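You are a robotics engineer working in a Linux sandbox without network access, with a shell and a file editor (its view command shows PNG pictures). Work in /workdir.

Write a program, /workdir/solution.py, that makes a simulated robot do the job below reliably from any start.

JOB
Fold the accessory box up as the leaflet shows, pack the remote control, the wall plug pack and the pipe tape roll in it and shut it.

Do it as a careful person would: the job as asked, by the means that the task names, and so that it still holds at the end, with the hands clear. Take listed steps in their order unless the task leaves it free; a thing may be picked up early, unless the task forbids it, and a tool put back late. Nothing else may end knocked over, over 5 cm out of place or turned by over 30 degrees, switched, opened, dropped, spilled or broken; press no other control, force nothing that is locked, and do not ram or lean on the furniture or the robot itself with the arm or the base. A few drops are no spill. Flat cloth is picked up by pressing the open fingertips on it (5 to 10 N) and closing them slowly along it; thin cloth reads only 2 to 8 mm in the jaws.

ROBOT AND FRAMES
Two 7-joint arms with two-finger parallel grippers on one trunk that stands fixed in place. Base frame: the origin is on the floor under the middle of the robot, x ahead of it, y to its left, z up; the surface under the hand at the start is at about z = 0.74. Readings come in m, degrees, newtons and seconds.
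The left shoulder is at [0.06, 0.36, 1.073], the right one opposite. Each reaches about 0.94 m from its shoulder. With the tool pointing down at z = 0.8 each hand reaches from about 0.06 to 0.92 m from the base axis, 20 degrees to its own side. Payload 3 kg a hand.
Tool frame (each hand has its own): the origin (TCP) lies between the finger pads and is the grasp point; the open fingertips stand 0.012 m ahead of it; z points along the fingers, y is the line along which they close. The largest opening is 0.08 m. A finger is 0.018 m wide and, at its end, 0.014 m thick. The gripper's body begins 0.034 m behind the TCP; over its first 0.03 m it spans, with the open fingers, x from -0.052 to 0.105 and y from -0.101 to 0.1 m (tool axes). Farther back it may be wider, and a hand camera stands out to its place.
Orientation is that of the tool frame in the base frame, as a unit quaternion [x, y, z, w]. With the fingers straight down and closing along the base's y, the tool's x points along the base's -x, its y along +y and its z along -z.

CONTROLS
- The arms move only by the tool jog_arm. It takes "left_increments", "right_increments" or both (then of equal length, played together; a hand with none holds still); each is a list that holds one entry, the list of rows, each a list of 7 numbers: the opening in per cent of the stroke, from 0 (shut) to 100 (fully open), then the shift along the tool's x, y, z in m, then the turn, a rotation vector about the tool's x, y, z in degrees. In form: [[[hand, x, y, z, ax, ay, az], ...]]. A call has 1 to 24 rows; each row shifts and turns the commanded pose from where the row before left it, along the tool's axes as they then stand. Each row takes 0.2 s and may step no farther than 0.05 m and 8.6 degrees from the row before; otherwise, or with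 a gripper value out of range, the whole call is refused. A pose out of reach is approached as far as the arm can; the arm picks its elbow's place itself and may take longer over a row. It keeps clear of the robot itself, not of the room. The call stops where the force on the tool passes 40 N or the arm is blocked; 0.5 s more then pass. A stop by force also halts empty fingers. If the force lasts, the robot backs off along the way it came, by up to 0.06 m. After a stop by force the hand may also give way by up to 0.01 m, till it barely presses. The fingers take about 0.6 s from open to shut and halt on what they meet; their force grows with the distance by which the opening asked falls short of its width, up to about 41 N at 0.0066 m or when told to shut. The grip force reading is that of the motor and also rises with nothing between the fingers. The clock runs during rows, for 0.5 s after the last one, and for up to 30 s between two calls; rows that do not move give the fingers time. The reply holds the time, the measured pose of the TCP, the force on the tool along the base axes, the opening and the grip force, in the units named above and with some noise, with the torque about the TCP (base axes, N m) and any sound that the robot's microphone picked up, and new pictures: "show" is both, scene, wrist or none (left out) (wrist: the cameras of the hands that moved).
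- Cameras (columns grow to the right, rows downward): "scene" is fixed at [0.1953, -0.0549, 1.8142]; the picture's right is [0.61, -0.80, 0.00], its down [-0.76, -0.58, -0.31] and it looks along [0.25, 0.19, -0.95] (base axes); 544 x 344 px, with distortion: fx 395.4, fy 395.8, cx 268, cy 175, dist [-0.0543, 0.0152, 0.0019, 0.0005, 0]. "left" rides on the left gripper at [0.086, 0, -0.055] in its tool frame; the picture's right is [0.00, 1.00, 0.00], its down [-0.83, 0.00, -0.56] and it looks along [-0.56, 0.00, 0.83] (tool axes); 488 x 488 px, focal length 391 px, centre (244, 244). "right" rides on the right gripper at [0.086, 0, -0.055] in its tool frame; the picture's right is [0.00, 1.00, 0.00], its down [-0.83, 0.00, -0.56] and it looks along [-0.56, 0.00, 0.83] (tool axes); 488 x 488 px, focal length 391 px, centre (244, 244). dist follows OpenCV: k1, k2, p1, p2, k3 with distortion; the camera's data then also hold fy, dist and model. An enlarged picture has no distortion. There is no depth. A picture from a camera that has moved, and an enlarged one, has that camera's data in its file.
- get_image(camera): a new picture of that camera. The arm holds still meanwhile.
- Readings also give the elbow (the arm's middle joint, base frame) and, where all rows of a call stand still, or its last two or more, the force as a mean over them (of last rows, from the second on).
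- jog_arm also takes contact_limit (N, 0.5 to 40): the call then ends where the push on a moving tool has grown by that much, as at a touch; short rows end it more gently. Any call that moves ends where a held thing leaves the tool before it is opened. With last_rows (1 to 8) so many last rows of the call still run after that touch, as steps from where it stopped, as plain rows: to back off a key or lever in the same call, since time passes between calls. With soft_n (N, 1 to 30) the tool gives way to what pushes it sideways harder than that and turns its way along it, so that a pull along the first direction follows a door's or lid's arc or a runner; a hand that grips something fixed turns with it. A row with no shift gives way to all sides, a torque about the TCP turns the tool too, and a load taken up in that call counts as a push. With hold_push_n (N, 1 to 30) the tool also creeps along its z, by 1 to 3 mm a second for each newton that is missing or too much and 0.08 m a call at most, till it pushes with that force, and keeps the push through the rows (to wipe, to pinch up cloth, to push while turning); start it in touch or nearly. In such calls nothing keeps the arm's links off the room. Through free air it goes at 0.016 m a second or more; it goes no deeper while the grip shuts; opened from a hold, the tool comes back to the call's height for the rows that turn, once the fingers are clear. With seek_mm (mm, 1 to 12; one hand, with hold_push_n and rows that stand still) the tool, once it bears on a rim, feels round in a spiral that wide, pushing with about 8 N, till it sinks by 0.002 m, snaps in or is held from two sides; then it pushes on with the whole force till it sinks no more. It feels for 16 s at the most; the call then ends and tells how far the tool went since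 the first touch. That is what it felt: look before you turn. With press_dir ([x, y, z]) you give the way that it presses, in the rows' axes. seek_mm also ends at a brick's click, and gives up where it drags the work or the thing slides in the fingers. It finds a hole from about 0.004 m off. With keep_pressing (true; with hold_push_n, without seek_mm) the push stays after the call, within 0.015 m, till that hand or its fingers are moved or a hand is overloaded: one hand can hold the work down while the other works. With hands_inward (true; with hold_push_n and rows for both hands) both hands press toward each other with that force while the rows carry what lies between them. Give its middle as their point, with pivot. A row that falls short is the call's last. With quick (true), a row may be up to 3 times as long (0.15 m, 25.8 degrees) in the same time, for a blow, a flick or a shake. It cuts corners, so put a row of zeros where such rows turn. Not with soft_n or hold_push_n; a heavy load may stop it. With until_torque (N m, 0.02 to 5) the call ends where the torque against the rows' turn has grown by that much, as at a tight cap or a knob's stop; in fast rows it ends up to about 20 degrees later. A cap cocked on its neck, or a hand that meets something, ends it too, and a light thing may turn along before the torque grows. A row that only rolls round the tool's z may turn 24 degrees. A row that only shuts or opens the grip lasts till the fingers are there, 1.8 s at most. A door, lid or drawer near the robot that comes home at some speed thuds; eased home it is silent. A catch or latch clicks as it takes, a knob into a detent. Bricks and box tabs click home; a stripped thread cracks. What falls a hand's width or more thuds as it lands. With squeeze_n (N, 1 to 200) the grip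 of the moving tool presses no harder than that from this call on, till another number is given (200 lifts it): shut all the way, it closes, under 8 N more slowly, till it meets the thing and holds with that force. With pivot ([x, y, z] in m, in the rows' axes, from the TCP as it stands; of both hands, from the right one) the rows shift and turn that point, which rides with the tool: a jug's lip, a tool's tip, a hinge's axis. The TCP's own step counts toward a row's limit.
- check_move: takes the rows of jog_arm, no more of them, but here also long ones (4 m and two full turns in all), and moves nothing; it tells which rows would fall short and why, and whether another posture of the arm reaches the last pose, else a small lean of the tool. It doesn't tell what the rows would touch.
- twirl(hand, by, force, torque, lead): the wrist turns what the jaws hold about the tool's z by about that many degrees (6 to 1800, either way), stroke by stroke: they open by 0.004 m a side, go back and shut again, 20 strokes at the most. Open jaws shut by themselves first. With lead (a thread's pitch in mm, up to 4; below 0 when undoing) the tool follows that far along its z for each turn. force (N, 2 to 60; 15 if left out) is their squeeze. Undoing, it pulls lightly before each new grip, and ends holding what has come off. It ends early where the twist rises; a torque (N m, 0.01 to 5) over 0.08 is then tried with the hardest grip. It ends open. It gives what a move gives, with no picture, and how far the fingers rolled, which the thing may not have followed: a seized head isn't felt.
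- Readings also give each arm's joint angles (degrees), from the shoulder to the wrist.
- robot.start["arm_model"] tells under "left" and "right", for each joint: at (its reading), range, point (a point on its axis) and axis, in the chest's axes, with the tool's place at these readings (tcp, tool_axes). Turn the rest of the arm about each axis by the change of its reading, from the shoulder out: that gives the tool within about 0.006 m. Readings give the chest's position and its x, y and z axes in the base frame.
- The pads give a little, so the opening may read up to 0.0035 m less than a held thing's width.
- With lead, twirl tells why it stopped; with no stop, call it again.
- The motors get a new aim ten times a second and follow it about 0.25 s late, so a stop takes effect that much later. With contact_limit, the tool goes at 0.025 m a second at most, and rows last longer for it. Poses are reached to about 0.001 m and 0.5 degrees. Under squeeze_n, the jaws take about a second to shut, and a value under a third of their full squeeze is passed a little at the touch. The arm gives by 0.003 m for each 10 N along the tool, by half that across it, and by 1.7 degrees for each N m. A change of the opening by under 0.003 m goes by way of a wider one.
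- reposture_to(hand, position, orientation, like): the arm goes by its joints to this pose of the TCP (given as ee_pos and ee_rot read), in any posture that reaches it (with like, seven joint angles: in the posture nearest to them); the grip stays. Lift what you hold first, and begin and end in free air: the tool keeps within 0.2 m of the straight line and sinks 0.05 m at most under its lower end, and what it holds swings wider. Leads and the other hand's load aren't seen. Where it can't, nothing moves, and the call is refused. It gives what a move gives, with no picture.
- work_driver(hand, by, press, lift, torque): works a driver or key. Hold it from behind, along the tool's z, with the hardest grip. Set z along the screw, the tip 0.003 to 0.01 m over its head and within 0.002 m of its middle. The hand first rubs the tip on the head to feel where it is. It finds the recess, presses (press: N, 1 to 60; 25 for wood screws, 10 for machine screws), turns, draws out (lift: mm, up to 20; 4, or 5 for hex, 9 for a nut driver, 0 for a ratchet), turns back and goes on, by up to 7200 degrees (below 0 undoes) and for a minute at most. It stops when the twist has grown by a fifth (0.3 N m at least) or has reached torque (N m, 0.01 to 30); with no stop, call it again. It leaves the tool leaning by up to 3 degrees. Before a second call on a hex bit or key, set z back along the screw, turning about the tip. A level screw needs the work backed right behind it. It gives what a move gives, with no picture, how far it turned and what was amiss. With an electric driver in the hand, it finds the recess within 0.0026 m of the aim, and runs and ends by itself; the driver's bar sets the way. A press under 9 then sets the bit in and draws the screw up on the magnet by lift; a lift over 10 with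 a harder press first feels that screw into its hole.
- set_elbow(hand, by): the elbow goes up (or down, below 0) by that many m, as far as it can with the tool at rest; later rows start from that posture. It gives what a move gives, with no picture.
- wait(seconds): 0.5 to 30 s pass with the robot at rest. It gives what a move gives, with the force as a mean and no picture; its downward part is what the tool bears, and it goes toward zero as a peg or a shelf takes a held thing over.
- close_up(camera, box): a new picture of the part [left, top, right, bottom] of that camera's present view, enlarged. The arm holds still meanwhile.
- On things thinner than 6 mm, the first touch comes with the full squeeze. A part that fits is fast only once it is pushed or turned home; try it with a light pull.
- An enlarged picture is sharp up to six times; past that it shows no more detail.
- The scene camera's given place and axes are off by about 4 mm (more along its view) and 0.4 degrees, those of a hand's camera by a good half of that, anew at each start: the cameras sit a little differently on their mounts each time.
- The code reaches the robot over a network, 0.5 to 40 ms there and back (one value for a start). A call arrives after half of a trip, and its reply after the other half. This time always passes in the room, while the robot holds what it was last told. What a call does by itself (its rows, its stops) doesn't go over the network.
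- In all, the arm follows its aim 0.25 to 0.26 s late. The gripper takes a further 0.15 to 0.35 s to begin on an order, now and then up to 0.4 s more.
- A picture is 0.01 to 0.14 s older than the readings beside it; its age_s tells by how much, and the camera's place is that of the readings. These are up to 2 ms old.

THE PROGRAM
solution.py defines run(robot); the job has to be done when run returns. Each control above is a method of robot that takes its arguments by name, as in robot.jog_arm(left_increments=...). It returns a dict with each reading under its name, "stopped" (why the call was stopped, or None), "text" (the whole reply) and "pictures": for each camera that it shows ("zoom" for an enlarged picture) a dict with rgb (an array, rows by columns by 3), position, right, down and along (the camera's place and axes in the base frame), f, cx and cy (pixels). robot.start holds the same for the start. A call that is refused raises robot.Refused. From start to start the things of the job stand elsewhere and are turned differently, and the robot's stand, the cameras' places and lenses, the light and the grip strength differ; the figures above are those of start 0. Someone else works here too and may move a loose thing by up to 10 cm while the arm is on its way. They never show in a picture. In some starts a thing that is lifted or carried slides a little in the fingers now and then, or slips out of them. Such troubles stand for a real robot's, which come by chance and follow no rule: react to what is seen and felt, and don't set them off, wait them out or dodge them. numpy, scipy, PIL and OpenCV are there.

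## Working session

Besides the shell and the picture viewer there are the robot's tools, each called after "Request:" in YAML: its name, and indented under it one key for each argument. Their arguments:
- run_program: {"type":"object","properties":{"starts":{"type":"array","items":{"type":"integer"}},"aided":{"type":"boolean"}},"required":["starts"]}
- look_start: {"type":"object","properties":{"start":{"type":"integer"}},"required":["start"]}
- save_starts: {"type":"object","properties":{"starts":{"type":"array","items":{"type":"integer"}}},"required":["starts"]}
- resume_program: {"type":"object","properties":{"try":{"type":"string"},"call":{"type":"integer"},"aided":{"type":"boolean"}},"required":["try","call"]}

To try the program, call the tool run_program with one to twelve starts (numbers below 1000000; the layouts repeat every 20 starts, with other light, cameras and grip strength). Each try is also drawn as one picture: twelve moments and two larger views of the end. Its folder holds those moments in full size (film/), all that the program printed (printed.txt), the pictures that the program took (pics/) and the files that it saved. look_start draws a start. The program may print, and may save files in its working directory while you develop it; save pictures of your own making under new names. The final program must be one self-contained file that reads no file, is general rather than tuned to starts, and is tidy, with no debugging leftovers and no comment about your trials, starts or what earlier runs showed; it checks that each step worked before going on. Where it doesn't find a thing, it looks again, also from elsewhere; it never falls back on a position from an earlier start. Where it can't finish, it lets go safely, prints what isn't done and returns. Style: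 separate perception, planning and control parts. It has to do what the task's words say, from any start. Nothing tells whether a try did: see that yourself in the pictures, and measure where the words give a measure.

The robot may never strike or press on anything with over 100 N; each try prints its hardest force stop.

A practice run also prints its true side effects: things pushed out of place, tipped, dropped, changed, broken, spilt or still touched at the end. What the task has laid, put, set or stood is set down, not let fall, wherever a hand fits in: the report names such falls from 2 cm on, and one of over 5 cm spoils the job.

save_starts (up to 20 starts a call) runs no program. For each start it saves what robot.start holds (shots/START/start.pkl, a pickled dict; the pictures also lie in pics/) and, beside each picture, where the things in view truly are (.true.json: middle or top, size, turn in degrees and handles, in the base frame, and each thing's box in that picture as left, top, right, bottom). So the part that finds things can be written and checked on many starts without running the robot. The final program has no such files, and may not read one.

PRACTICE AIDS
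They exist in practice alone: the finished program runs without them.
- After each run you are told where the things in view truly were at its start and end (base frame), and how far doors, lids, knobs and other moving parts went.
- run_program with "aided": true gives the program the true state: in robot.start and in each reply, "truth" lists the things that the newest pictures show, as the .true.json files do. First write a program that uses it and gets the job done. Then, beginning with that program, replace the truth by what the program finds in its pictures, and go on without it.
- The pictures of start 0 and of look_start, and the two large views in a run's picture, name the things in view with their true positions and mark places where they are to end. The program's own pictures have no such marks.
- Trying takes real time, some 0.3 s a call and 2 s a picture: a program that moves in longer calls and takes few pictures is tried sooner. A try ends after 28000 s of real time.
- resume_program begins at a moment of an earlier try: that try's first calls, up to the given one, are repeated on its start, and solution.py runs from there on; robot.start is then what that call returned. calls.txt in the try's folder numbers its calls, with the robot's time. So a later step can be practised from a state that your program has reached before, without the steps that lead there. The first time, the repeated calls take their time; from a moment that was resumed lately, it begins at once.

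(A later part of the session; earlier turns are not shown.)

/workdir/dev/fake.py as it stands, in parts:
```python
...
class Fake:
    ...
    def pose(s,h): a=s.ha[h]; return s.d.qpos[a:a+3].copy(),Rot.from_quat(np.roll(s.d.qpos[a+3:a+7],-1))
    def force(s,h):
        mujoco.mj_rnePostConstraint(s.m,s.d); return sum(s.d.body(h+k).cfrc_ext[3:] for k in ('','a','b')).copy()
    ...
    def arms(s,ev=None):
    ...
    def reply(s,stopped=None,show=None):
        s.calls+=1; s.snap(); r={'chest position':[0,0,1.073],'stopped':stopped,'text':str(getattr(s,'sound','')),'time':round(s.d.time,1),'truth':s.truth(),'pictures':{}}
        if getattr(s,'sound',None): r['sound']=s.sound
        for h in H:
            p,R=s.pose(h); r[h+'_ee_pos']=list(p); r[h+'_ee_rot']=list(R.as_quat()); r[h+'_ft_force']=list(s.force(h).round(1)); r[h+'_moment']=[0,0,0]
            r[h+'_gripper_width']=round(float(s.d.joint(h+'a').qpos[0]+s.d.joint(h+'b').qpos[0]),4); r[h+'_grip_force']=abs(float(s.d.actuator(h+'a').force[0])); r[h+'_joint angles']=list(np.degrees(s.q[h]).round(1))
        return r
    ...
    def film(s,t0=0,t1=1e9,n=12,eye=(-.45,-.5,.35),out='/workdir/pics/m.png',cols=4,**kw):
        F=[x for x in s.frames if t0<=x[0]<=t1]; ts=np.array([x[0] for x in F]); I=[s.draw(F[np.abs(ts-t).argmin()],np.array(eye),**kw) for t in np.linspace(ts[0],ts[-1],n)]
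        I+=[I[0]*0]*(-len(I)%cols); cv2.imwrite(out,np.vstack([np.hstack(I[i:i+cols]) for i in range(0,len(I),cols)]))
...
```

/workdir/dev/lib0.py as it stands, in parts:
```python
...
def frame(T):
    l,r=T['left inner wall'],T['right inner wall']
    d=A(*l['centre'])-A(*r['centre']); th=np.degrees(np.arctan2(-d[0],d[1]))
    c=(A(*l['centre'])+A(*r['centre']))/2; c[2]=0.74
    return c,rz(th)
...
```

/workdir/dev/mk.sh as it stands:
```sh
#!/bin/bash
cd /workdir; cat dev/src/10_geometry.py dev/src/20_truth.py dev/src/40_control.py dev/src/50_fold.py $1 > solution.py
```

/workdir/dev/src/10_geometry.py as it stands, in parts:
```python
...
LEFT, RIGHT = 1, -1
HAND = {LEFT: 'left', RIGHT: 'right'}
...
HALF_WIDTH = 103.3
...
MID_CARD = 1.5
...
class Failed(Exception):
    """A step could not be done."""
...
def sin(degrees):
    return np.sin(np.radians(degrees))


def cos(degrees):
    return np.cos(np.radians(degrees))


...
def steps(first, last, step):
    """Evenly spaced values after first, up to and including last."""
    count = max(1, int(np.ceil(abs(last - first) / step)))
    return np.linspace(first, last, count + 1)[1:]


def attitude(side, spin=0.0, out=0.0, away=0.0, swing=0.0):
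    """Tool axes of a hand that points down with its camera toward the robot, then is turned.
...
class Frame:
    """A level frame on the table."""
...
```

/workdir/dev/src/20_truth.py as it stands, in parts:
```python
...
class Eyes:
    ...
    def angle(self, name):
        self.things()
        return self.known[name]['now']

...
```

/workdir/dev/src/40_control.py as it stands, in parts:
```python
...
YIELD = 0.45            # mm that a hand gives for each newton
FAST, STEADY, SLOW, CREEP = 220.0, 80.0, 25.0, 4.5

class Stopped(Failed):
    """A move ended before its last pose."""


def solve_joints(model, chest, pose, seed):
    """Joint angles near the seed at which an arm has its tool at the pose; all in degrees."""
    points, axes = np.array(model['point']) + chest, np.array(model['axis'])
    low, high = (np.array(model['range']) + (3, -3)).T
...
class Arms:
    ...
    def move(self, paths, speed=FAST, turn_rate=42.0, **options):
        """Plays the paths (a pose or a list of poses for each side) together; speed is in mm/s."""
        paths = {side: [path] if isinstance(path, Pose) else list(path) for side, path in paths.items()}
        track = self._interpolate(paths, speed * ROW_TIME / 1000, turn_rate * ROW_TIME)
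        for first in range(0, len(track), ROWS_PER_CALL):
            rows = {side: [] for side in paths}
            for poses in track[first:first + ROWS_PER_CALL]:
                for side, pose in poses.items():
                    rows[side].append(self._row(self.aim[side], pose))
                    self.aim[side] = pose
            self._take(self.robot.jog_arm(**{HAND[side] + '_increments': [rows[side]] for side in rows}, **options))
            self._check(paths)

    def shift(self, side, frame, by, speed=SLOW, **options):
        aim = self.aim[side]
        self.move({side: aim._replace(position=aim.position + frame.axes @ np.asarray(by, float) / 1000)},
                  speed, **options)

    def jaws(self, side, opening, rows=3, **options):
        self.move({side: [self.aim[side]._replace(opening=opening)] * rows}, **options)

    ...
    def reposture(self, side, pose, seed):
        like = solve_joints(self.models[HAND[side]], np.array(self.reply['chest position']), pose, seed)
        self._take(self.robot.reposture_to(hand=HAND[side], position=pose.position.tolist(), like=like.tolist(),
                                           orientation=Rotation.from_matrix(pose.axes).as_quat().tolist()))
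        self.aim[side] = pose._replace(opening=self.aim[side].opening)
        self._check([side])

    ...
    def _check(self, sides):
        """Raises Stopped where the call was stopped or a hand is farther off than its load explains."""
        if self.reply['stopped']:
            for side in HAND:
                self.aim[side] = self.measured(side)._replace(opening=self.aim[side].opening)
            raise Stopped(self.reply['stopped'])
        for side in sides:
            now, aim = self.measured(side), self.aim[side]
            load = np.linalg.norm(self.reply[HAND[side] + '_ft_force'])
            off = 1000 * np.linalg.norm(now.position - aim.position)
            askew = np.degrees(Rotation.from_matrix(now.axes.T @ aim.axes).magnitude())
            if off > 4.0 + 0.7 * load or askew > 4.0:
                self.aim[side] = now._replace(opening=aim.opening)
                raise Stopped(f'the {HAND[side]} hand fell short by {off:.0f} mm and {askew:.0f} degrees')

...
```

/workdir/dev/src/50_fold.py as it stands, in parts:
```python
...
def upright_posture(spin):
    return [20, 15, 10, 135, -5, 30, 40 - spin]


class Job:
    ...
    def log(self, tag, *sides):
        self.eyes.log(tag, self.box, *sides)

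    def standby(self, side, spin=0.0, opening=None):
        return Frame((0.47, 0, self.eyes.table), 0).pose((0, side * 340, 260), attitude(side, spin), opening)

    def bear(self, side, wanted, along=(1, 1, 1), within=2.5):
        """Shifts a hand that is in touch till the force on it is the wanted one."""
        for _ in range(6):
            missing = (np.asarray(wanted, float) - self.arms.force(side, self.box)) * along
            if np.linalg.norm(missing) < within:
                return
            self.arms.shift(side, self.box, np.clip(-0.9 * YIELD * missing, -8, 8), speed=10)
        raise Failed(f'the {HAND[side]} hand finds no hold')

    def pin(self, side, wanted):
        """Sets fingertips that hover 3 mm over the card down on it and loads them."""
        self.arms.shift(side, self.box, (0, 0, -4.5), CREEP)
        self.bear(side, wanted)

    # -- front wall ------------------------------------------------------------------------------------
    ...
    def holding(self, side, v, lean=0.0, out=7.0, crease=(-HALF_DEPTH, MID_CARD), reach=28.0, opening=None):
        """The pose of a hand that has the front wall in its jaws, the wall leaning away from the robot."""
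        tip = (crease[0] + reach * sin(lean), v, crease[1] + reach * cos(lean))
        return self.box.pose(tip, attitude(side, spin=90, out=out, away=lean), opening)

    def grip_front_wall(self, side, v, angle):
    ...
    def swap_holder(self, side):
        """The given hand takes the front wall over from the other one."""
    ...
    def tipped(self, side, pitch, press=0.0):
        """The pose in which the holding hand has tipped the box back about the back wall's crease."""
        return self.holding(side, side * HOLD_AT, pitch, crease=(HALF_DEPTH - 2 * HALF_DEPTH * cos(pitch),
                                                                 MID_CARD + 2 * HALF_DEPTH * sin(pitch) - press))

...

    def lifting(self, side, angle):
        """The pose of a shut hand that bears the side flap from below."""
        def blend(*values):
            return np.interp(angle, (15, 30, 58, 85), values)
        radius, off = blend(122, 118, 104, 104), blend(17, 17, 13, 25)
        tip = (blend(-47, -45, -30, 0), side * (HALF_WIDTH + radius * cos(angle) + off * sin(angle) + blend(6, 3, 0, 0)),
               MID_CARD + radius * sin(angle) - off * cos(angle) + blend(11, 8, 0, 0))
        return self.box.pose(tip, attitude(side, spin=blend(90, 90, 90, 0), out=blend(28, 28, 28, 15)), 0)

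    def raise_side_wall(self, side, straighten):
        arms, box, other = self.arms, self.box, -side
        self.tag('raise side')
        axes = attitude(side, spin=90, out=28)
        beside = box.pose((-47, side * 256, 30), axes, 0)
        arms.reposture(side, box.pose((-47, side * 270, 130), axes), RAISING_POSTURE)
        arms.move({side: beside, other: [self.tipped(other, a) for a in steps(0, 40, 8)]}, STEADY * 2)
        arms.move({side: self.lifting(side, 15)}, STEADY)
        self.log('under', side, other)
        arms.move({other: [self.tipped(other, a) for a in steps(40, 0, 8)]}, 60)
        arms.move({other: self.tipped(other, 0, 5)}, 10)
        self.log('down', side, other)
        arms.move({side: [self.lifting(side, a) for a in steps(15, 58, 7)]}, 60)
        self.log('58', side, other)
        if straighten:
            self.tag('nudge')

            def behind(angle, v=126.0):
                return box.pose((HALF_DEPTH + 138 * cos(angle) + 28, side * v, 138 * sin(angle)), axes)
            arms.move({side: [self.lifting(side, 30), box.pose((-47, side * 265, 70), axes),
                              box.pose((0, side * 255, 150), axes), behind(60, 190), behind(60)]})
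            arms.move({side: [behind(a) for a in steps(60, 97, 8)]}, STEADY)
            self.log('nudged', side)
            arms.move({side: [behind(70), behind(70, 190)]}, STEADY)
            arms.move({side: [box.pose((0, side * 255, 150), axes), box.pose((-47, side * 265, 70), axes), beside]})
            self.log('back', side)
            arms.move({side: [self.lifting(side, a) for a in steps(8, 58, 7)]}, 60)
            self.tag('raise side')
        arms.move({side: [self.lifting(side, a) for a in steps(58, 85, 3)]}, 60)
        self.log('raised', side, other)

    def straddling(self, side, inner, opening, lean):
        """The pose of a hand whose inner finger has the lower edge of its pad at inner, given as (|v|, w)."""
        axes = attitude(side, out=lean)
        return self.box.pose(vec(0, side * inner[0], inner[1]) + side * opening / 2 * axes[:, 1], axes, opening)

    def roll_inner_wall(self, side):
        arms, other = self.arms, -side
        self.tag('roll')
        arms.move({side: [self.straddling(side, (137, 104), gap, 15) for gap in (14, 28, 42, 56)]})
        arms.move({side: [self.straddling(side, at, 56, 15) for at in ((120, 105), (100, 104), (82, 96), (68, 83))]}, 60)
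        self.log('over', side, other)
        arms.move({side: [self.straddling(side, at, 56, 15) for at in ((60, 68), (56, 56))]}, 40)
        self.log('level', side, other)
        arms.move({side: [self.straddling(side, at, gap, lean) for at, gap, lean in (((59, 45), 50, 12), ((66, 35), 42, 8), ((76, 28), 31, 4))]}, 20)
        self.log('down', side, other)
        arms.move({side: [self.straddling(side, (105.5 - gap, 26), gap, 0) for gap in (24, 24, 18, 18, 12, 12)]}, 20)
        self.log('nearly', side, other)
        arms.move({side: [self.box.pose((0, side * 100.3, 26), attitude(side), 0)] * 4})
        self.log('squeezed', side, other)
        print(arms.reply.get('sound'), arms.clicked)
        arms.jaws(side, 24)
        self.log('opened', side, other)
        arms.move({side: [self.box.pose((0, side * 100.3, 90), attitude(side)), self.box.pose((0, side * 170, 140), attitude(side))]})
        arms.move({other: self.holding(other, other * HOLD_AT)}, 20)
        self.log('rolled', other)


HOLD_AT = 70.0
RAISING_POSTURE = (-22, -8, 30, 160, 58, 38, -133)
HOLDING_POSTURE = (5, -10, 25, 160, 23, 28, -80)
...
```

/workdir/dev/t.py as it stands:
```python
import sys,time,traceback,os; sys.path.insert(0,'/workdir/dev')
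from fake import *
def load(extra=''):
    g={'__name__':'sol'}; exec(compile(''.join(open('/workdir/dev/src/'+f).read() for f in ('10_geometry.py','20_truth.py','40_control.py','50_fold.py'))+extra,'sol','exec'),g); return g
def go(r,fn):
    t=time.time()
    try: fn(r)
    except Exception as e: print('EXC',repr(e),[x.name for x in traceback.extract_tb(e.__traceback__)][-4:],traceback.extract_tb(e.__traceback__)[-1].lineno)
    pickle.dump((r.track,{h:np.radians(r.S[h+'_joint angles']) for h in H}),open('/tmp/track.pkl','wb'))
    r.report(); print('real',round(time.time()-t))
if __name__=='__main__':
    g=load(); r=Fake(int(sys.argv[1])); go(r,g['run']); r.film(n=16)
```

Request:
resume_program:
  try: "runs/031_start1"
  call: 103
  aided: true

```text
start 1: the program ran to its end; ended at 246 s after 10 calls; force stops 0; side effects: kit box front is still touched; picture: runs/034_start1/film.png
truly, at the start (base frame, m): accessory box middle [0.458, -0.015, 0.741], turned -87.0 degrees; remote control middle [0.672, 0.346, 0.749], turned 169.0 degrees; accessory box inside top [0.462, -0.015, 0.743], turned -87.0 degrees; wall plug pack middle [0.729, -0.217, 0.751], turned 1.0 degrees; pipe tape roll middle [0.408, -0.331, 0.752], turned 105.0 degrees; accessory box left lid wing middle [0.638, 0.108, 0.741], turned to 0.0 degrees (shut 90.0, open 0.0); accessory box left back ear middle [0.544, 0.116, 0.741], turned to 0.0 degrees (shut 90.0, open 0.0); accessory box left inner wall middle [0.449, 0.189, 0.741], turned to 0.0 degrees (shut 90.0, open 0.0); accessory box left wall top middle [0.451, 0.155, 0.741], turned to 0.0 degrees (shut 90.0, open 0.0); accessory box left outer wall middle [0.452, 0.12, 0.741], turned to 0.0 degrees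 (shut 90.0, open 0.0); accessory box right inner wall middle [0.467, -0.219, 0.741], turned to 0.0 degrees (shut 90.0, open 0.0); accessory box lid middle [0.643, -0.007, 0.741], turned to -0.0 degrees (shut 90.0, open 0.0); accessory box right wall top middle [0.466, -0.185, 0.741], turned to 0.0 degrees (shut 90.0, open 0.0); accessory box back wall middle [0.551, -0.011, 0.741], turned to -0.0 degrees (shut 90.0, open 0.0); accessory box tuck flap middle [0.73, -0.003, 0.741], turned to -0.0 degrees (shut 90.0, open 0.0); accessory box right outer wall middle [0.464, -0.15, 0.741], turned to 0.0 degrees (shut 90.0, open 0.0)
truly, at the end (base frame, m): accessory box middle [0.461, 0.0, 0.742], turned -90.0 degrees; remote control middle [0.672, 0.346, 0.749], turned 169.0 degrees; accessory box inside top [0.465, 0.0, 0.744], turned -90.0 degrees; wall plug pack middle [0.729, -0.217, 0.751], turned 1.0 degrees; accessory box left front ear middle [0.426, 0.099, 0.773], turned to 91.9 degrees (shut 90.0, open 0.0); accessory box front wall middle [0.398, 0.0, 0.774], turned to 88.6 degrees (shut 90.0, open 0.0); accessory box right wall top middle [0.461, -0.142, 0.796], turned to 40.2 degrees (shut 90.0, open 0.0); accessory box right inner wall middle [0.461, -0.113, 0.81], turned to 67.6 degrees (shut 90.0, open 0.0); accessory box left outer wall middle [0.46, 0.135, 0.742], turned to 0.6 degrees (shut 90.0, open 0.0); accessory box right lid wing middle [0.543, -0.115, 0.865], turned to 1.4 degrees (shut 90.0, open 0.0); accessory box right outer wall middle [0.461, -0.123, 0.768], turned to 51.5 degrees (shut 90.0, open 0.0); accessory box right front ear middle [0.426, -0.1, 0.774], turned to 89.4 degrees (shut 90.0, open 0.0); accessory box back wall middle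 [0.527, 0.0, 0.773], turned to 80.4 degrees (shut 90.0, open 0.0); accessory box left inner wall middle [0.46, 0.204, 0.742], turned to -0.0 degrees (shut 90.0, open 0.0); accessory box left lid wing middle [0.542, 0.116, 0.864], turned to 0.3 degrees (shut 90.0, open 0.0); accessory box lid middle [0.543, 0.001, 0.863], turned to 0.3 degrees (shut 90.0, open 0.0)
truly, parts that move: accessory box left lid wing turns from 90 (shut) to 0 (open) degrees: 0 at the start, 0 to 0.3 on the way, 0.3 at the end; accessory box left back ear turns from 90 (shut) to 0 (open) degrees: 0 at the start, 0 to 0 on the way, 0 at the end; accessory box left inner wall turns from 90 (shut) to 0 (open) degrees: 0 at the start, 0 to 0 on the way, -0 at the end; accessory box left wall top turns from 90 (shut) to 0 (open) degrees: 0 at the start, 0 to 0 on the way, 0 at the end; accessory box left outer wall turns from 90 (shut) to 0 (open) degrees: 0 at the start, 0 to 0.6 on the way, 0.6 at the end; accessory box right inner wall turns from 90 (shut) to 0 (open) degrees: 0 at the start, 0 to 120.9 on the way, 67.6 at the end; accessory box lid turns from 90 (shut) to 0 (open) degrees: -0 at the start, -0 to 0.7 on the way, 0.3 at the end; accessory box right wall top turns from 90 (shut) to 0 (open) degrees: 0 at the start, 0 to 77.3 on the way, 40.2 at the end
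 230.5 start box [1, 0, 2] y0.6 bw=80 fw=89 lfe=92 rfe=93 riw=95 row=89 rwt=55 | r [0.2, -89.7, 31.0] F[0, -1, 0] o30.5 q35,23,0,140,13,14,22 | l [-62.1, 71.4, 26.6] F[0, 1, 2] o2.8 q19,22,17,149,-8,6,-47
 232.9 gap 12 box [0, -1, 1] y0.0 bw=81 fw=89 lfe=92 rfe=90 riw=115 row=90 rwt=56 | r [-0.3, -98.5, 29.0] F[-1, 2, 5] o14.6 q40,23,-6,140,8,16,27 | l [-61.8, 70.5, 26.5] F[1, -2, 0] o2.6 q19,22,17,149,-8,6,-47
STOP stopped in row 6 (right hand): the held thing left the tool; the commanded pose is now the measured one
 234.8 palm 21 box [1, -1, 2] y0.0 bw=82 fw=88 lfe=92 rfe=90 riw=121 row=90 rwt=54 | r [0.4, -99.4, 24.8] F[0, 3, 0] o12.2 q40,24,-6,140,8,16,27 | l [-61.4, 70.4, 27.2] F[0, -2, 1] o2.6 q19,22,17,149,-8,5,-47
 236.9 palm 17 box [1, 0, 2] y0.0 bw=82 fw=89 lfe=92 rfe=90 riw=116 row=90 rwt=60 | r [0.8, -99.2, 22.6] F[-2, 3, 13] o11.9 q40,24,-6,140,8,16,27 | l [-61.8, 70.8, 26.8] F[1, -2, 0] o2.7 q19,22,17,149,-8,6,-47
 238.1 palm 14 box [1, 0, 2] y0.0 bw=83 fw=89 lfe=92 rfe=90 riw=111 row=90 rwt=65 | r [0.8, -99.1, 22.2] F[-4, 2, 18] o12.3 q40,24,-6,140,8,15,27 | l [-61.8, 70.8, 26.8] F[1, -2, 0] o2.7 q19,22,17,149,-9,5,-47
 239.2 palm 11 box [1, 0, 2] y0.0 bw=83 fw=88 lfe=92 rfe=90 riw=106 row=90 rwt=70 | r [1.2, -98.8, 21.7] F[-6, 1, 26] o12.7 q40,24,-6,140,8,15,27 | l [-61.8, 70.8, 26.9] F[2, -3, 0] o2.7 q20,22,17,149,-9,5,-47
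 240.1 palm 9 box [1, 0, 2] y0.0 bw=83 fw=88 lfe=92 rfe=90 riw=106 row=90 rwt=70 | r [1.3, -98.8, 21.6] F[-7, -1, 32] o12.8 q40,24,-6,140,8,15,27 | l [-61.9, 70.8, 26.9] F[2, -4, -1] o2.7 q20,22,17,149,-9,5,-47
 241.7 squeezed box [1, 0, 2] y0.0 bw=83 fw=88 lfe=92 rfe=90 riw=106 row=90 rwt=70 | r [1.4, -99.2, 21.6] F[-7, -1, 33] o11.7 q41,24,-6,140,8,16,28 | l [-61.8, 70.8, 27.0] F[1, -2, 1] o2.7 q20,22,17,149,-9,5,-47
STOP the right hand fell short by 13 mm and 1 degrees
 243.8 opened box [1, 0, 2] y0.0 bw=83 fw=89 lfe=92 rfe=90 riw=100 row=90 rwt=67 | r [1.5, -99.2, 22.2] F[-1, -1, 3] o30.2 q40,24,-6,140,8,16,27 | l [-61.9, 71.4, 26.5] F[0, 1, 0] o2.7 q20,22,17,149,-8,6,-47
STOP the right hand fell short by 15 mm and 0 degrees
 246.0 left box [1, 0, 2] y0.0 bw=80 fw=89 lfe=92 rfe=89 riw=68 row=52 rwt=40 | r [-1.9, -171.8, 125.6] F[-1, 0, 0] o30.1 q37,3,-11,149,2,28,24 | l [-61.9, 71.5, 26.8] F[0, 0, 1] o2.7 q20,22,17,149,-8,6,-47
```

```bash
cd /workdir/dev; cat > x.py <<'E'


def run(robot):
    job = Job(robot); arms = job.arms
    box = job.box = Frame((0.46, 0, 0.74), 0)
    side, other = RIGHT, LEFT
    arms.aim[other] = job.tipped(other, 0, 5)._replace(opening=0)
    job.log('start', side, other)
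    def mv(*a, **k):
        try: arms.move(*a, **k)
        except Stopped as e: print('STOP', e)
        if arms.reply.get('sound') or 'click' in arms.reply['text']: print('SOUND', arms.reply.get('sound'), [l for l in arms.reply['text'].split('\n') if 'click' in l])
    def at(w, gap): return box.pose((0, side * 99.8, w), attitude(side), gap)
    mv({side: [job.straddling(side, (106 - gap, 27), gap, 0) for gap in (22, 22)] + [at(27, 8)] * 4}, 20)
    job.log('gap 8', side, other); print(arms.reply['right_grip_force'])
    for w in (21, 17, 14, 11, 9, 7):
        mv({side: at(w, 8)}, 5)
        job.log(f'palm {w}', side); print(arms.reply['right_grip_force'])
        if arms.clicked or arms.force(side, box)[2] > 29: break
    for k in range(2):
        if arms.clicked: break
        for u in (-3, 3):
            mv({side: box.pose((u, side * 99.8, w), attitude(side), 8)}, 5)
            job.log(f'wiggle {u}', side)
    mv({side: [at(19, 8)]}, 10, show='wrist')
    job.log('eased', side, other)
    mv({side: [arms.aim[side]._replace(opening=30)] * 3}, show='wrist')
    job.log('opened', side, other)
    mv({side: [box.pose((0, side * 100.3, 90), attitude(side)), box.pose((0, side * 170, 140), attitude(side))]}, show='both')
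    job.log('left', side, other)
E
./mk.sh dev/x.py
```

```text
(no output)
```

Request:
resume_program:
  try: "runs/031_start1"
  call: 103
  aided: true

```text
start 1: the program ran to its end; ended at 248 s after 11 calls; force stops 0; side effects: kit box front is still touched; picture: runs/035_start1/film.png
truly, at the start (base frame, m): accessory box middle [0.458, -0.015, 0.741], turned -87.0 degrees; remote control middle [0.672, 0.346, 0.749], turned 169.0 degrees; accessory box inside top [0.462, -0.015, 0.743], turned -87.0 degrees; wall plug pack middle [0.729, -0.217, 0.751], turned 1.0 degrees; pipe tape roll middle [0.408, -0.331, 0.752], turned 105.0 degrees; accessory box left lid wing middle [0.638, 0.108, 0.741], turned to 0.0 degrees (shut 90.0, open 0.0); accessory box left back ear middle [0.544, 0.116, 0.741], turned to 0.0 degrees (shut 90.0, open 0.0); accessory box left inner wall middle [0.449, 0.189, 0.741], turned to 0.0 degrees (shut 90.0, open 0.0); accessory box left wall top middle [0.451, 0.155, 0.741], turned to 0.0 degrees (shut 90.0, open 0.0); accessory box left outer wall middle [0.452, 0.12, 0.741], turned to 0.0 degrees (shut 90.0, open 0.0); accessory box right inner wall middle [0.467, -0.219, 0.741], turned to 0.0 degrees (shut 90.0, open 0.0); accessory box lid middle [0.643, -0.007, 0.741], turned to -0.0 degrees (shut 90.0, open 0.0); accessory box right wall top middle [0.466, -0.185, 0.741], turned to 0.0 degrees (shut 90.0, open 0.0); accessory box back wall middle [0.551, -0.011, 0.741], turned to -0.0 degrees (shut 90.0, open 0.0); accessory box tuck flap middle [0.73, -0.003, 0.741], turned to -0.0 degrees (shut 90.0, open 0.0); accessory box right outer wall middle [0.464, -0.15, 0.741], turned to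 0.0 degrees (shut 90.0, open 0.0)
truly, at the end (base frame, m): accessory box middle [0.461, 0.0, 0.742], turned -90.0 degrees; remote control middle [0.672, 0.346, 0.749], turned 169.0 degrees; accessory box inside top [0.465, 0.0, 0.743], turned -90.0 degrees; wall plug pack middle [0.729, -0.217, 0.751], turned 1.0 degrees; accessory box left front ear middle [0.426, 0.099, 0.773], turned to 91.9 degrees (shut 90.0, open 0.0); accessory box front wall middle [0.399, 0.0, 0.773], turned to 88.6 degrees (shut 90.0, open 0.0); accessory box left outer wall middle [0.46, 0.135, 0.742], turned to 0.2 degrees (shut 90.0, open 0.0); accessory box right lid wing middle [0.535, -0.115, 0.865], turned to 1.4 degrees (shut 90.0, open 0.0); accessory box right wall top middle [0.461, -0.1, 0.806], turned to 79.8 degrees (shut 90.0, open 0.0); accessory box right outer wall middle [0.461, -0.104, 0.774], turned to 89.6 degrees (shut 90.0, open 0.0); accessory box right inner wall middle [0.461, -0.096, 0.775], turned to 99.4 degrees (shut 90.0, open 0.0); accessory box right front ear middle [0.426, -0.1, 0.773], turned to 89.5 degrees (shut 90.0, open 0.0); accessory box back wall middle [0.526, 0.0, 0.773], turned to 83.8 degrees (shut 90.0, open 0.0); accessory box left inner wall middle [0.46, 0.204, 0.742], turned to -0.0 degrees (shut 90.0, open 0.0); accessory box left lid wing middle [0.535, 0.116, 0.865], turned to 0.3 degrees (shut 90.0, open 0.0); accessory box lid middle [0.535, 0.0, 0.864], turned to 0.5 degrees (shut 90.0, open 0.0)
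truly, parts that move: accessory box left lid wing turns from 90 (shut) to 0 (open) degrees: 0 at the start, 0 to 0.3 on the way, 0.3 at the end; accessory box left back ear turns from 90 (shut) to 0 (open) degrees: 0 at the start, 0 to 0 on the way, 0 at the end; accessory box left inner wall turns from 90 (shut) to 0 (open) degrees: 0 at the start, 0 to 0 on the way, -0 at the end; accessory box left wall top turns from 90 (shut) to 0 (open) degrees: 0 at the start, 0 to 0 on the way, 0 at the end; accessory box left outer wall turns from 90 (shut) to 0 (open) degrees: 0 at the start, 0 to 0.3 on the way, 0.2 at the end; accessory box right inner wall turns from 90 (shut) to 0 (open) degrees: 0 at the start, 0 to 120.1 on the way, 99.4 at the end; accessory box lid turns from 90 (shut) to 0 (open) degrees: -0 at the start, -0 to 0.7 on the way, 0.5 at the end; accessory box right wall top turns from 90 (shut) to 0 (open) degrees: 0 at the start, 0 to 81 on the way, 79.8 at the end
 230.5 start box [1, 0, 2] y0.6 bw=80 fw=89 lfe=92 rfe=93 riw=95 row=89 rwt=55 | r [0.2, -89.7, 31.0] F[0, -1, 0] o30.5 q35,23,0,140,13,14,22 | l [-62.1, 71.4, 26.6] F[0, 1, 2] o2.8 q19,22,17,149,-8,6,-47
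 233.2 gap 8 box [1, 0, 1] y0.0 bw=81 fw=89 lfe=92 rfe=90 riw=116 row=90 rwt=57 | r [0.1, -99.0, 28.7] F[-1, 0, 5] o12.7 q40,23,-6,140,8,16,27 | l [-61.9, 71.0, 26.5] F[1, -2, -1] o2.8 q19,22,17,149,-8,6,-47
18.7
 235.0 palm 21 box [0, 0, 2] y0.0 bw=82 fw=89 lfe=92 rfe=90 riw=120 row=90 rwt=59 | r [0.8, -100.2, 25.4] F[-1, -1, 9] o9.2 q40,24,-6,140,8,16,27
8.6
 236.3 palm 17 box [0, 0, 1] y0.0 bw=82 fw=89 lfe=92 rfe=90 riw=119 row=90 rwt=60 | r [0.7, -99.8, 22.9] F[-2, -6, 16] o9.3 q40,24,-6,140,8,16,27
6.3
 237.5 palm 14 box [1, 0, 2] y0.0 bw=83 fw=89 lfe=92 rfe=90 riw=116 row=90 rwt=63 | r [1.1, -99.6, 22.5] F[-4, -7, 22] o9.2 q40,24,-6,140,8,16,27
6.8
 238.6 palm 11 box [1, 0, 2] y0.6 bw=83 fw=89 lfe=92 rfe=90 riw=113 row=90 rwt=66 | r [1.1, -99.7, 22.1] F[-8, -6, 28] o9.5 q40,24,-6,140,8,16,27
7.6
 239.6 palm 9 box [1, 0, 2] y0.6 bw=83 fw=89 lfe=92 rfe=90 riw=109 row=90 rwt=70 | r [1.2, -99.5, 21.7] F[-6, -6, 32] o9.8 q40,24,-6,140,8,16,27
8.2
 240.7 wiggle -3 box [1, 0, 2] y0.6 bw=83 fw=89 lfe=92 rfe=90 riw=106 row=90 rwt=74 | r [1.3, -99.5, 21.4] F[1, -5, 30] o10.1 q40,25,-6,140,8,16,28
SOUND None ['heard: click, click']
 242.5 wiggle 3 box [2, 1, 2] y0.6 bw=84 fw=89 lfe=92 rfe=90 riw=100 row=90 rwt=81 | r [3.1, -99.1, 20.6] F[-10, -5, 30] o9.5 q40,25,-6,139,8,16,27
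 244.2 eased box [0, 1, 2] y0.6 bw=84 fw=89 lfe=92 rfe=90 riw=99 row=90 rwt=81 | r [1.3, -99.7, 20.7] F[2, -1, 4] o9.6 q40,25,-6,140,8,16,27 | l [-62.5, 71.6, 26.6] F[-1, 2, 0] o2.8 q19,22,17,149,-8,6,-47
 246.2 opened box [1, 0, 2] y0.0 bw=84 fw=89 lfe=92 rfe=90 riw=99 row=90 rwt=80 | r [1.2, -99.9, 21.1] F[0, 0, 2] o30.5 q40,24,-6,140,8,16,27 | l [-61.9, 71.0, 26.8] F[1, 0, 0] o2.8 q19,22,17,149,-8,6,-47
 247.6 left box [1, 0, 2] y0.0 bw=84 fw=89 lfe=92 rfe=90 riw=99 row=90 rwt=80 | r [-0.3, -170.4, 139.5] F[0, 0, 0] o30.5 q37,1,-12,149,1,30,24 | l [-61.9, 71.3, 27.0] F[0, 0, 0] o2.8 q19,22,17,149,-8,6,-47
```

```bash
cd /workdir/dev
python3 - <<'E'
s=open('src/40_control.py').read()
s=s.replace('''class Stopped(Failed):
    """A move ended before its last pose."""
''','''class Stopped(Failed):
    """A move ended before its last pose."""


class Slipped(Stopped):
    """A move ended because the jaws lost what they had."""
''')
s=s.replace('''            self._check(paths)

    def shift''','''            self._check([side for side in paths if np.any(np.abs(np.array(rows[side])[:, 1:]) > 1e-9)])

    def insist(self, paths, *args, **options):
        """A move of jaws that work on springy card, which may come and go between them."""
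        for _ in range(3):
            try:
                return self.move(paths, *args, **options)
            except Slipped:
                paths = {side: path if isinstance(path, Pose) else path[-1] for side, path in paths.items()}
        return self.move(paths, *args, **options)

    def shift''')
s=s.replace("            raise Stopped(self.reply['stopped'])","            raise (Slipped if 'left the tool' in self.reply['stopped'] else Stopped)(self.reply['stopped'])")
s=s.replace('''        self.move({side: aim._replace(position=aim.position + frame.axes @ np.asarray(by, float) / 1000)},
                  speed, **options)''','''        self.insist({side: aim._replace(position=aim.position + frame.axes @ np.asarray(by, float) / 1000)},
                    speed, **options)''')
open('src/40_control.py','w').write(s)
s=open('src/50_fold.py').read()
a=s.index("    def lifting(self"); b=s.index("    def raise_side_wall")
s=s[:a]+'''    def lifting(self, side, angle):
        """The pose of a shut hand that bears the side flap's edge without sliding along it."""
        def blend(*values):
            return np.interp(angle, (45, 60, 72, 85), values)
        tip = (blend(-47, -40, -20, 0), side * (HALF_WIDTH + FLAP_REACH * cos(angle) + blend(2, -2, 9, 22.5)),
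               MID_CARD + FLAP_REACH * sin(angle) - blend(13.5, 21.5, 26.5, 30.5))
        return self.box.pose(tip, attitude(side, spin=blend(90, 90, 48, 0), out=blend(28, 28, 22, 15)), 0)

'''+s[b:]
s=s.replace("self.lifting(side, 15)}, STEADY)","self.lifting(side, 17.5)}, STEADY)").replace("steps(15, 58, 7)]}, 60)\n        self.log('58'","steps(17.5, 60, 6)]}, 60)\n        self.log('60'")
s=s.replace("[self.lifting(side, 30), box.pose((-47, side * 265, 70), axes),","[self.lifting(side, 45), self.lifting(side, 30), box.pose((-47, side * 265, 70), axes),")
s=s.replace("box.pose((-47, side * 265, 70), axes), beside]})","box.pose((-47, side * 265, 70), axes), beside, self.lifting(side, 17.5)]})")
s=s.replace("steps(8, 58, 7)]}, 60)","steps(17.5, 60, 6)]}, 60)").replace("steps(58, 85, 3)","steps(60, 85, 3)")
a=s.index("        arms.move({side: [self.straddling(side, (105.5 - gap"); b=s.index("HOLD_AT = 70.0")
s=s[:a]+'''        astride = self.box.pose((0, side * 100.6, 27), attitude(side), 9)
        arms.insist({side: [self.straddling(side, (84, 27), 22, 0)] * 2 + [astride] * 4}, 20)
        self.log('nearly', side, other)
        self.press_tabs_home(side)
        arms.jaws(side, 26)
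        self.log('opened', side, other)
        arms.move({side: [self.box.pose((0, side * 100.3, 90), attitude(side)), self.box.pose((0, side * 170, 140), attitude(side))]})
        arms.move({other: self.holding(other, other * HOLD_AT)}, 20)
        self.log('rolled', other)

    def press_tabs_home(self, side):
        """The jaws keep the inner wall upright while the palm presses its top down till the tabs click."""
        arms, box = self.arms, self.box
        arms.clicked = False
        arms.shift(side, box, (0, 0, -10), 6)
        for push in (20, 26, 30, 33, 33):
            self.bear(side, (0, 0, push), speed=6, until_click=True)
            self.log(f'press {push}', side)
            for along in (-2.5, 5, -2.5):
                if not arms.clicked:
                    arms.shift(side, box, (along, 0, 0), 6)
            self.log(f'wiggled {arms.clicked}', side)
            if arms.clicked:
                break
        arms.shift(side, box, arms.force(side, box) * YIELD + (0, 0, 1), 20)
        if not arms.clicked:
            raise Failed(f'the tabs of the {HAND[side]} wall did not click')


FLAP_REACH = 132.5
'''+s[b:]
s=s.replace("def bear(self, side, wanted, along=(1, 1, 1), within=2.5):","def bear(self, side, wanted, within=2.5, speed=10.0, until_click=False):")
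s=s.replace("""            missing = (np.asarray(wanted, float) - self.arms.force(side, self.box)) * along
            if np.linalg.norm(missing) < within:
                return
            self.arms.shift(side, self.box, np.clip(-0.9 * YIELD * missing, -8, 8), speed=10)
        raise Failed(f'the {HAND[side]} hand finds no hold')
""","""            missing = np.asarray(wanted, float) - self.arms.force(side, self.box)
            if np.linalg.norm(missing) < within or until_click and self.arms.clicked:
                return True
            self.arms.shift(side, self.box, np.clip(-0.9 * YIELD * missing, -8, 8), speed)
        return False
""")
s=s.replace("        self.bear(side, wanted)\n","        if not self.bear(side, wanted):\n            raise Failed(f'the {HAND[side]} hand finds no hold on the card')\n")
s=s.replace("arms.move({side: [self.straddling(side, at, gap, lean) for","arms.insist({side: [self.straddling(side, at, gap, lean) for")
open('src/50_fold.py','w').write(s)
E
cat > /tmp/w.py <<'E'
import sys; sys.path.insert(0,'/workdir/dev')
from t import *
g=load('''
JOINTS=False
def part(robot):
    job=Job(robot); job.box=job.eyes.box(); side=RIGHT
    job.arms.reposture(-side, job.standby(-side), upright_posture(0))
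    job.arms.reposture(side, job.box.pose((-80, side * 100, 150), attitude(side, spin=90)), HOLDING_POSTURE)
    job.grip_front_wall(side, side * HOLD_AT, job.eyes.angle('front wall'))
    side=LEFT
    job.raise_side_wall(side,True)
    job.roll_inner_wall(side)
    job.swap_holder(side)
    job.raise_side_wall(-side,False)
    job.roll_inner_wall(-side)
''')
r=Fake(1,items=False,mu=.6,pose=(.46,0,0),edge=.25,folds={'front wall':66,'back wall':74,'left front ear':88,'right front ear':88,'left back ear':86,'right back ear':86}); go(r,g['part']); r.film(t0=float(sys.argv[1]),t1=float(sys.argv[2]),n=12,eye=(-.55,.25,.1))
E
python3 /tmp/w.py 10 50 | cut -c1-210
cat > x.py <<'E'


def run(robot):
    job = Job(robot); arms = job.arms
    box = job.box = Frame((0.46, 0, 0.74), 0)
    arms.aim[LEFT] = arms.aim[LEFT]._replace(opening=0)
    arms.move({LEFT: job.holding(LEFT, HOLD_AT)}, 20)
    job.swap_holder(RIGHT)
    job.raise_side_wall(LEFT, False)
    job.roll_inner_wall(LEFT)
    arms.jaws(LEFT, 36, rows=1, show='both')
    job.log('end')
E
./mk.sh dev/x.py; tail -3 ../runs/035_start1/calls.txt
```

```text
   8.3 gripped box [0, 0, 1] y0.1 bw=74 fw=90 lbe=86 lfe=88 rbe=86 rfe=88 | r [-61.8, -70.0, 29.8] F[-1, 0, 1] o2.3
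  14.7 under box [15, 0, 41] y-0.0 t40 bw=71 fw=90 lbe=86 lfe=88 rbe=86 rfe=88 | l [-47.0, 231.7, 27.8] F[0, 0, 0] o-0.0 | r [-14.5, -70.0, 102.1] F[0, 0, 0] o2.3
  18.3 down box [1, -1, 1] y-0.5 bw=72 fw=90 lbe=86 lfe=88 liw=6 low=11 lwt=6 rbe=86 rfe=88 | l [-47.2, 232.1, 27.5] F[0, 1, -1] o-0.0 | r [-61.2, -70.5, 29.7] F[1, -1, 11] o2.3
  21.7 60 box [1, -1, 1] y-0.4 bw=72 fw=90 lbe=86 lfe=88 liw=6 low=55 lwt=7 rbe=86 rfe=88 | l [-40.2, 168.3, 94.7] F[0, 2, 0] o-0.0 | r [-61.2, -70.5, 29.3] F[1, -1, 10] o2.3
  27.3 nudged box [0, -1, 2] y-0.0 bw=91 fw=90 lbe=86 lfe=88 llw=4 low=23 l=6 rbe=86 rfe=88 | l [73.3, 126.2, 137.2] F[1, 0, 0] o-0.0
  31.9 back box [0, -1, 1] y-0.0 bw=78 fw=90 lbe=86 lfe=88 low=23 rbe=86 rfe=88 | l [-47.0, 231.7, 27.8] F[0, 0, 0] o-0.0
  39.6 raised box [1, 0, 1] y-0.3 bw=77 fw=90 lbe=86 lfe=89 liw=9 low=72 lwt=10 rbe=86 rfe=88 | l [-1.6, 138.2, 105.7] F[-3, 2, 6] o-0.0 | r [-61.5, -70.2, 28.9] F[0, 0, 10] o2.3
  43.0 over box [1, 0, 1] y-0.4 bw=77 fw=90 lbe=94 lfe=90 liw=12 low=90 lwt=54 rbe=86 rfe=88 | l [-0.0, 96.2, 76.6] F[0, 3, 2] o55.8 | r [-61.4, -70.3, 28.7] F[0, -1, 9] o2.3
  44.5 level box [1, 0, 1] y-0.4 bw=77 fw=90 lbe=96 lfe=90 liw=41 low=90 lwt=64 rbe=86 rfe=88 | l [-0.0, 83.5, 50.4] F[0, 1, 4] o56.0 | r [-61.4, -70.3, 28.5] F[0, -1, 9] o2.3
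  46.4 down box [1, 0, 1] y-0.4 bw=78 fw=90 lbe=89 lfe=90 liw=92 low=89 lwt=57 rbe=86 rfe=88 | l [-0.0, 90.3, 29.0] F[0, -2, 5] o31.2 | r [-61.4, -70.3, 28.4] F[0, -1, 8] o2.3
  48.3 nearly box [1, 0, 1] y-0.4 bw=78 fw=90 lbe=90 lfe=90 liw=118 low=90 lwt=59 rbe=86 rfe=88 | l [0.0, 99.5, 28.1] F[0, -2, 2] o9.8 | r [-61.4, -70.4, 28.5] F[0, -1, 9] o2.3
  50.6 press 20 box [1, 0, 1] y-0.3 bw=80 fw=90 lbe=90 lfe=90 liw=91 low=90 lwt=89 rbe=86 rfe=88 | l [0.0, 100.2, 20.0] F[0, -1, 6] o9.1
  50.6 wiggled True box [1, 0, 1] y-0.3 bw=80 fw=90 lbe=90 lfe=90 liw=91 low=90 lwt=89 rbe=86 rfe=88 | l [0.0, 100.2, 20.0] F[0, -1, 6] o9.1
  52.4 opened box [0, 0, 1] y-0.3 bw=81 fw=90 lbe=90 lfe=90 liw=90 low=90 lwt=88 rbe=86 rfe=88 | l [0.0, 100.2, 20.9] F[0, 0, 0] o26.0 | r [-61.5, -70.4, 28.3] F[0, -1, 8] o2.3
  54.6 rolled box [0, 0, 2] y-0.1 t1 bw=82 fw=89 lbe=90 lfe=90 liw=90 low=90 lwt=89 rbe=86 rfe=88 | r [-61.5, -70.1, 29.5] F[0, 0, 0] o2.3
  60.3 both box [0, 0, 2] y-0.0 t1 bw=83 fw=89 lbe=90 lfe=90 liw=90 low=90 lwt=90 rbe=86 rfe=88 | l [-61.5, 70.0, 29.5] F[0, 0, 0] o2.3 | r [-61.5, -70.1, 29.7] F[0, 0, 0] o2.3
  62.9 swapped box [0, 0, 2] y-0.0 t1 bw=83 fw=89 lbe=90 lfe=90 liw=90 low=90 lwt=90 rbe=86 rfe=88 | l [-61.5, 70.0, 29.7] F[0, 0, 0] o2.3
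  67.5 under box [15, 0, 42] y0.0 t41 bw=83 fw=89 lbe=90 lfe=90 liw=90 low=90 lwt=90 rbe=86 rfe=88 | r [-47.0, -231.7, 27.8] F[0, 0, 0] o-0.0 | l [-14.5, 70.0, 102.1] F[0, 0, 0] o2.3
  71.1 down box [1, 1, 2] y0.6 bw=83 fw=90 lbe=90 lfe=90 liw=90 low=90 lwt=90 rbe=86 rfe=88 riw=5 row=11 rwt=6 | r [-47.2, -232.1, 27.4] F[0, -1, -1] o-0.0 | l [-61.2, 70.4, 28.1] F[0, 1, 8] o2.3
  74.6 60 box [1, 1, 1] y0.5 bw=83 fw=90 lbe=90 lfe=90 liw=90 low=90 lwt=90 rbe=86 rfe=88 riw=6 row=54 rwt=7 | r [-40.3, -168.3, 94.8] F[0, -2, 0] o-0.0 | l [-61.2, 70.3, 27.7] F[0, 1, 7] o2.3
  78.6 raised box [1, 1, 1] y0.5 bw=83 fw=90 lbe=90 lfe=90 liw=90 low=90 lwt=90 rbe=86 rfe=89 riw=9 row=72 rwt=10 | r [-1.5, -138.2, 105.7] F[-3, -2, 6] o-0.0 | l [-61.2, 70.3, 27.5] F[0, 1, 7] o2.3
  82.0 over box [1, 1, 1] y0.5 bw=83 fw=90 lbe=90 lfe=90 liw=90 low=90 lwt=90 rbe=91 rfe=90 riw=12 row=90 rwt=54 | r [-0.0, -96.1, 76.6] F[0, -2, 2] o55.8 | l [-61.2, 70.3, 27.4] F[0, 1, 6] o2.3
  83.5 level box [1, 1, 1] y0.5 bw=83 fw=90 lbe=90 lfe=90 liw=90 low=90 lwt=90 rbe=91 rfe=90 riw=11 row=90 rwt=91 | r [-0.0, -83.5, 50.3] F[0, -1, 3] o56.0 | l [-61.2, 70.3, 27.4] F[1, 1, 6] o2.3
  85.4 down box [1, 1, 1] y0.4 bw=84 fw=90 lbe=90 lfe=90 liw=90 low=90 lwt=90 rbe=90 rfe=90 riw=56 row=90 rwt=95 | r [0.0, -90.6, 28.4] F[0, 2, 3] o31.2 | l [-61.2, 70.2, 27.3] F[1, 0, 6] o2.3
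  87.3 nearly box [1, 1, 1] y0.3 bw=83 fw=90 lbe=90 lfe=90 liw=90 low=90 lwt=90 rbe=90 rfe=90 riw=90 row=90 rwt=90 | r [-0.1, -99.5, 27.1] F[0, 2, 0] o9.2 | l [-61.3, 70.4, 27.2] F[0, 1, 6] o2.3
  91.1 press 20 box [1, 1, 1] y0.3 bw=83 fw=90 lbe=90 lfe=90 liw=90 low=90 lwt=90 rbe=90 rfe=90 riw=90 row=90 rwt=90 | r [0.0, -99.4, 19.7] F[0, 1, 18] o9.0
  94.8 wiggled False box [1, 1, 1] y0.3 bw=83 fw=90 lbe=90 lfe=90 liw=90 low=90 lwt=90 rbe=90 rfe=90 riw=90 row=90 rwt=90 | r [0.0, -99.5, 19.7] F[0, 1, 18] o9.0
  95.9 press 26 box [1, 1, 1] y0.3 bw=83 fw=90 lbe=90 lfe=90 liw=90 low=90 lwt=90 rbe=90 rfe=90 riw=90 row=90 rwt=90 | r [0.0, -99.3, 19.6] F[0, 0, 25] o9.0
  99.6 wiggled False box [1, 1, 1] y0.3 bw=83 fw=90 lbe=90 lfe=90 liw=90 low=90 lwt=90 rbe=90 rfe=90 riw=90 row=90 rwt=90 | r [0.0, -99.3, 19.6] F[0, 0, 25] o9.0
 100.5 press 30 box [1, 1, 1] y0.3 bw=83 fw=90 lbe=90 lfe=90 liw=90 low=90 lwt=90 rbe=90 rfe=90 riw=90 row=90 rwt=90 | r [0.0, -99.2, 19.6] F[0, 0, 29] o9.0
 104.2 wiggled False box [1, 1, 1] y0.3 bw=83 fw=90 lbe=90 lfe=90 liw=90 low=90 lwt=90 rbe=90 rfe=90 riw=90 row=90 rwt=90 | r [0.0, -99.2, 19.6] F[0, 0, 29] o9.0
 105.1 press 33 box [1, 1, 1] y0.3 bw=83 fw=90 lbe=90 lfe=90 liw=90 low=90 lwt=90 rbe=90 rfe=90 riw=90 row=90 rwt=90 | r [0.0, -99.2, 19.5] F[0, 0, 33] o9.0
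 108.8 wiggled False box [1, 1, 1] y0.3 bw=83 fw=90 lbe=90 lfe=90 liw=90 low=90 lwt=90 rbe=90 rfe=90 riw=90 row=90 rwt=91 | r [0.0, -99.2, 19.5] F[0, 0, 33] o9.0
 108.8 press 33 box [1, 1, 1] y0.3 bw=83 fw=90 lbe=90 lfe=90 liw=90 low=90 lwt=90 rbe=90 rfe=90 riw=90 row=90 rwt=91 | r [0.0, -99.2, 19.5] F[0, 0, 33] o9.0
 112.5 wiggled False box [1, 1, 1] y0.3 bw=83 fw=90 lbe=90 lfe=90 liw=90 low=90 lwt=90 rbe=90 rfe=90 riw=90 row=90 rwt=91 | r [0.0, -99.2, 19.5] F[0, 0, 33] o9.0
EXC Failed('the tabs of the right wall did not click') ['go', 'part', 'roll_inner_wall', 'press_tabs_home'] 623
               gap 0.27 bulge l7 lim 20 r4 low 0.236 rl7 side 0.48  
grip           gap 0.275 bulge l7 lim 20 r4 low 0.115 rl7 side 0.48  right body/right front ear 6@6; right body/front wall 10@7; right body/right back ear 10@7
raise side     gap 0.108 hand l7 lim 14 l4 low 0.098 ll7 side 0.49  right body/right inner wall 2@68; left body/left inner wall 4@14; left body/left wall top 5@63; left body/front wall 7@76
nudge          gap 0.171 bulge l7 lim 16 l4 low 0.098 ll7 side 0.5  right body/front wall 8@34; right body/right back ear 9@22; right body/right front ear 10@33; right body/lid 11@27
roll           gap 0.036 hand hand lim 24 l4 low 0.091 rl7 side 0.48  left body/left wall top 0@50; right body/right wall top 0@89; left body/left inner wall 1@50; left body/left outer wall 1@50
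swap           gap 0.08 l7 l7 lim 14 l4 low 0.114 ll7 side 0.48  left body/left wall top 5@59; left body/left inner wall 6@59; right body/front wall 7@60; left body/front wall 8@59
TOUCH 49.7 ('roll', 'left body', 'left wall top')
TOUCH 88.9 ('roll', 'right body', 'right wall top')
calls 67 time 114 hardest 33
real 36
112 244.2 s jog_arm
113 246.2 s jog_arm
114 247.6 s jog_arm
```

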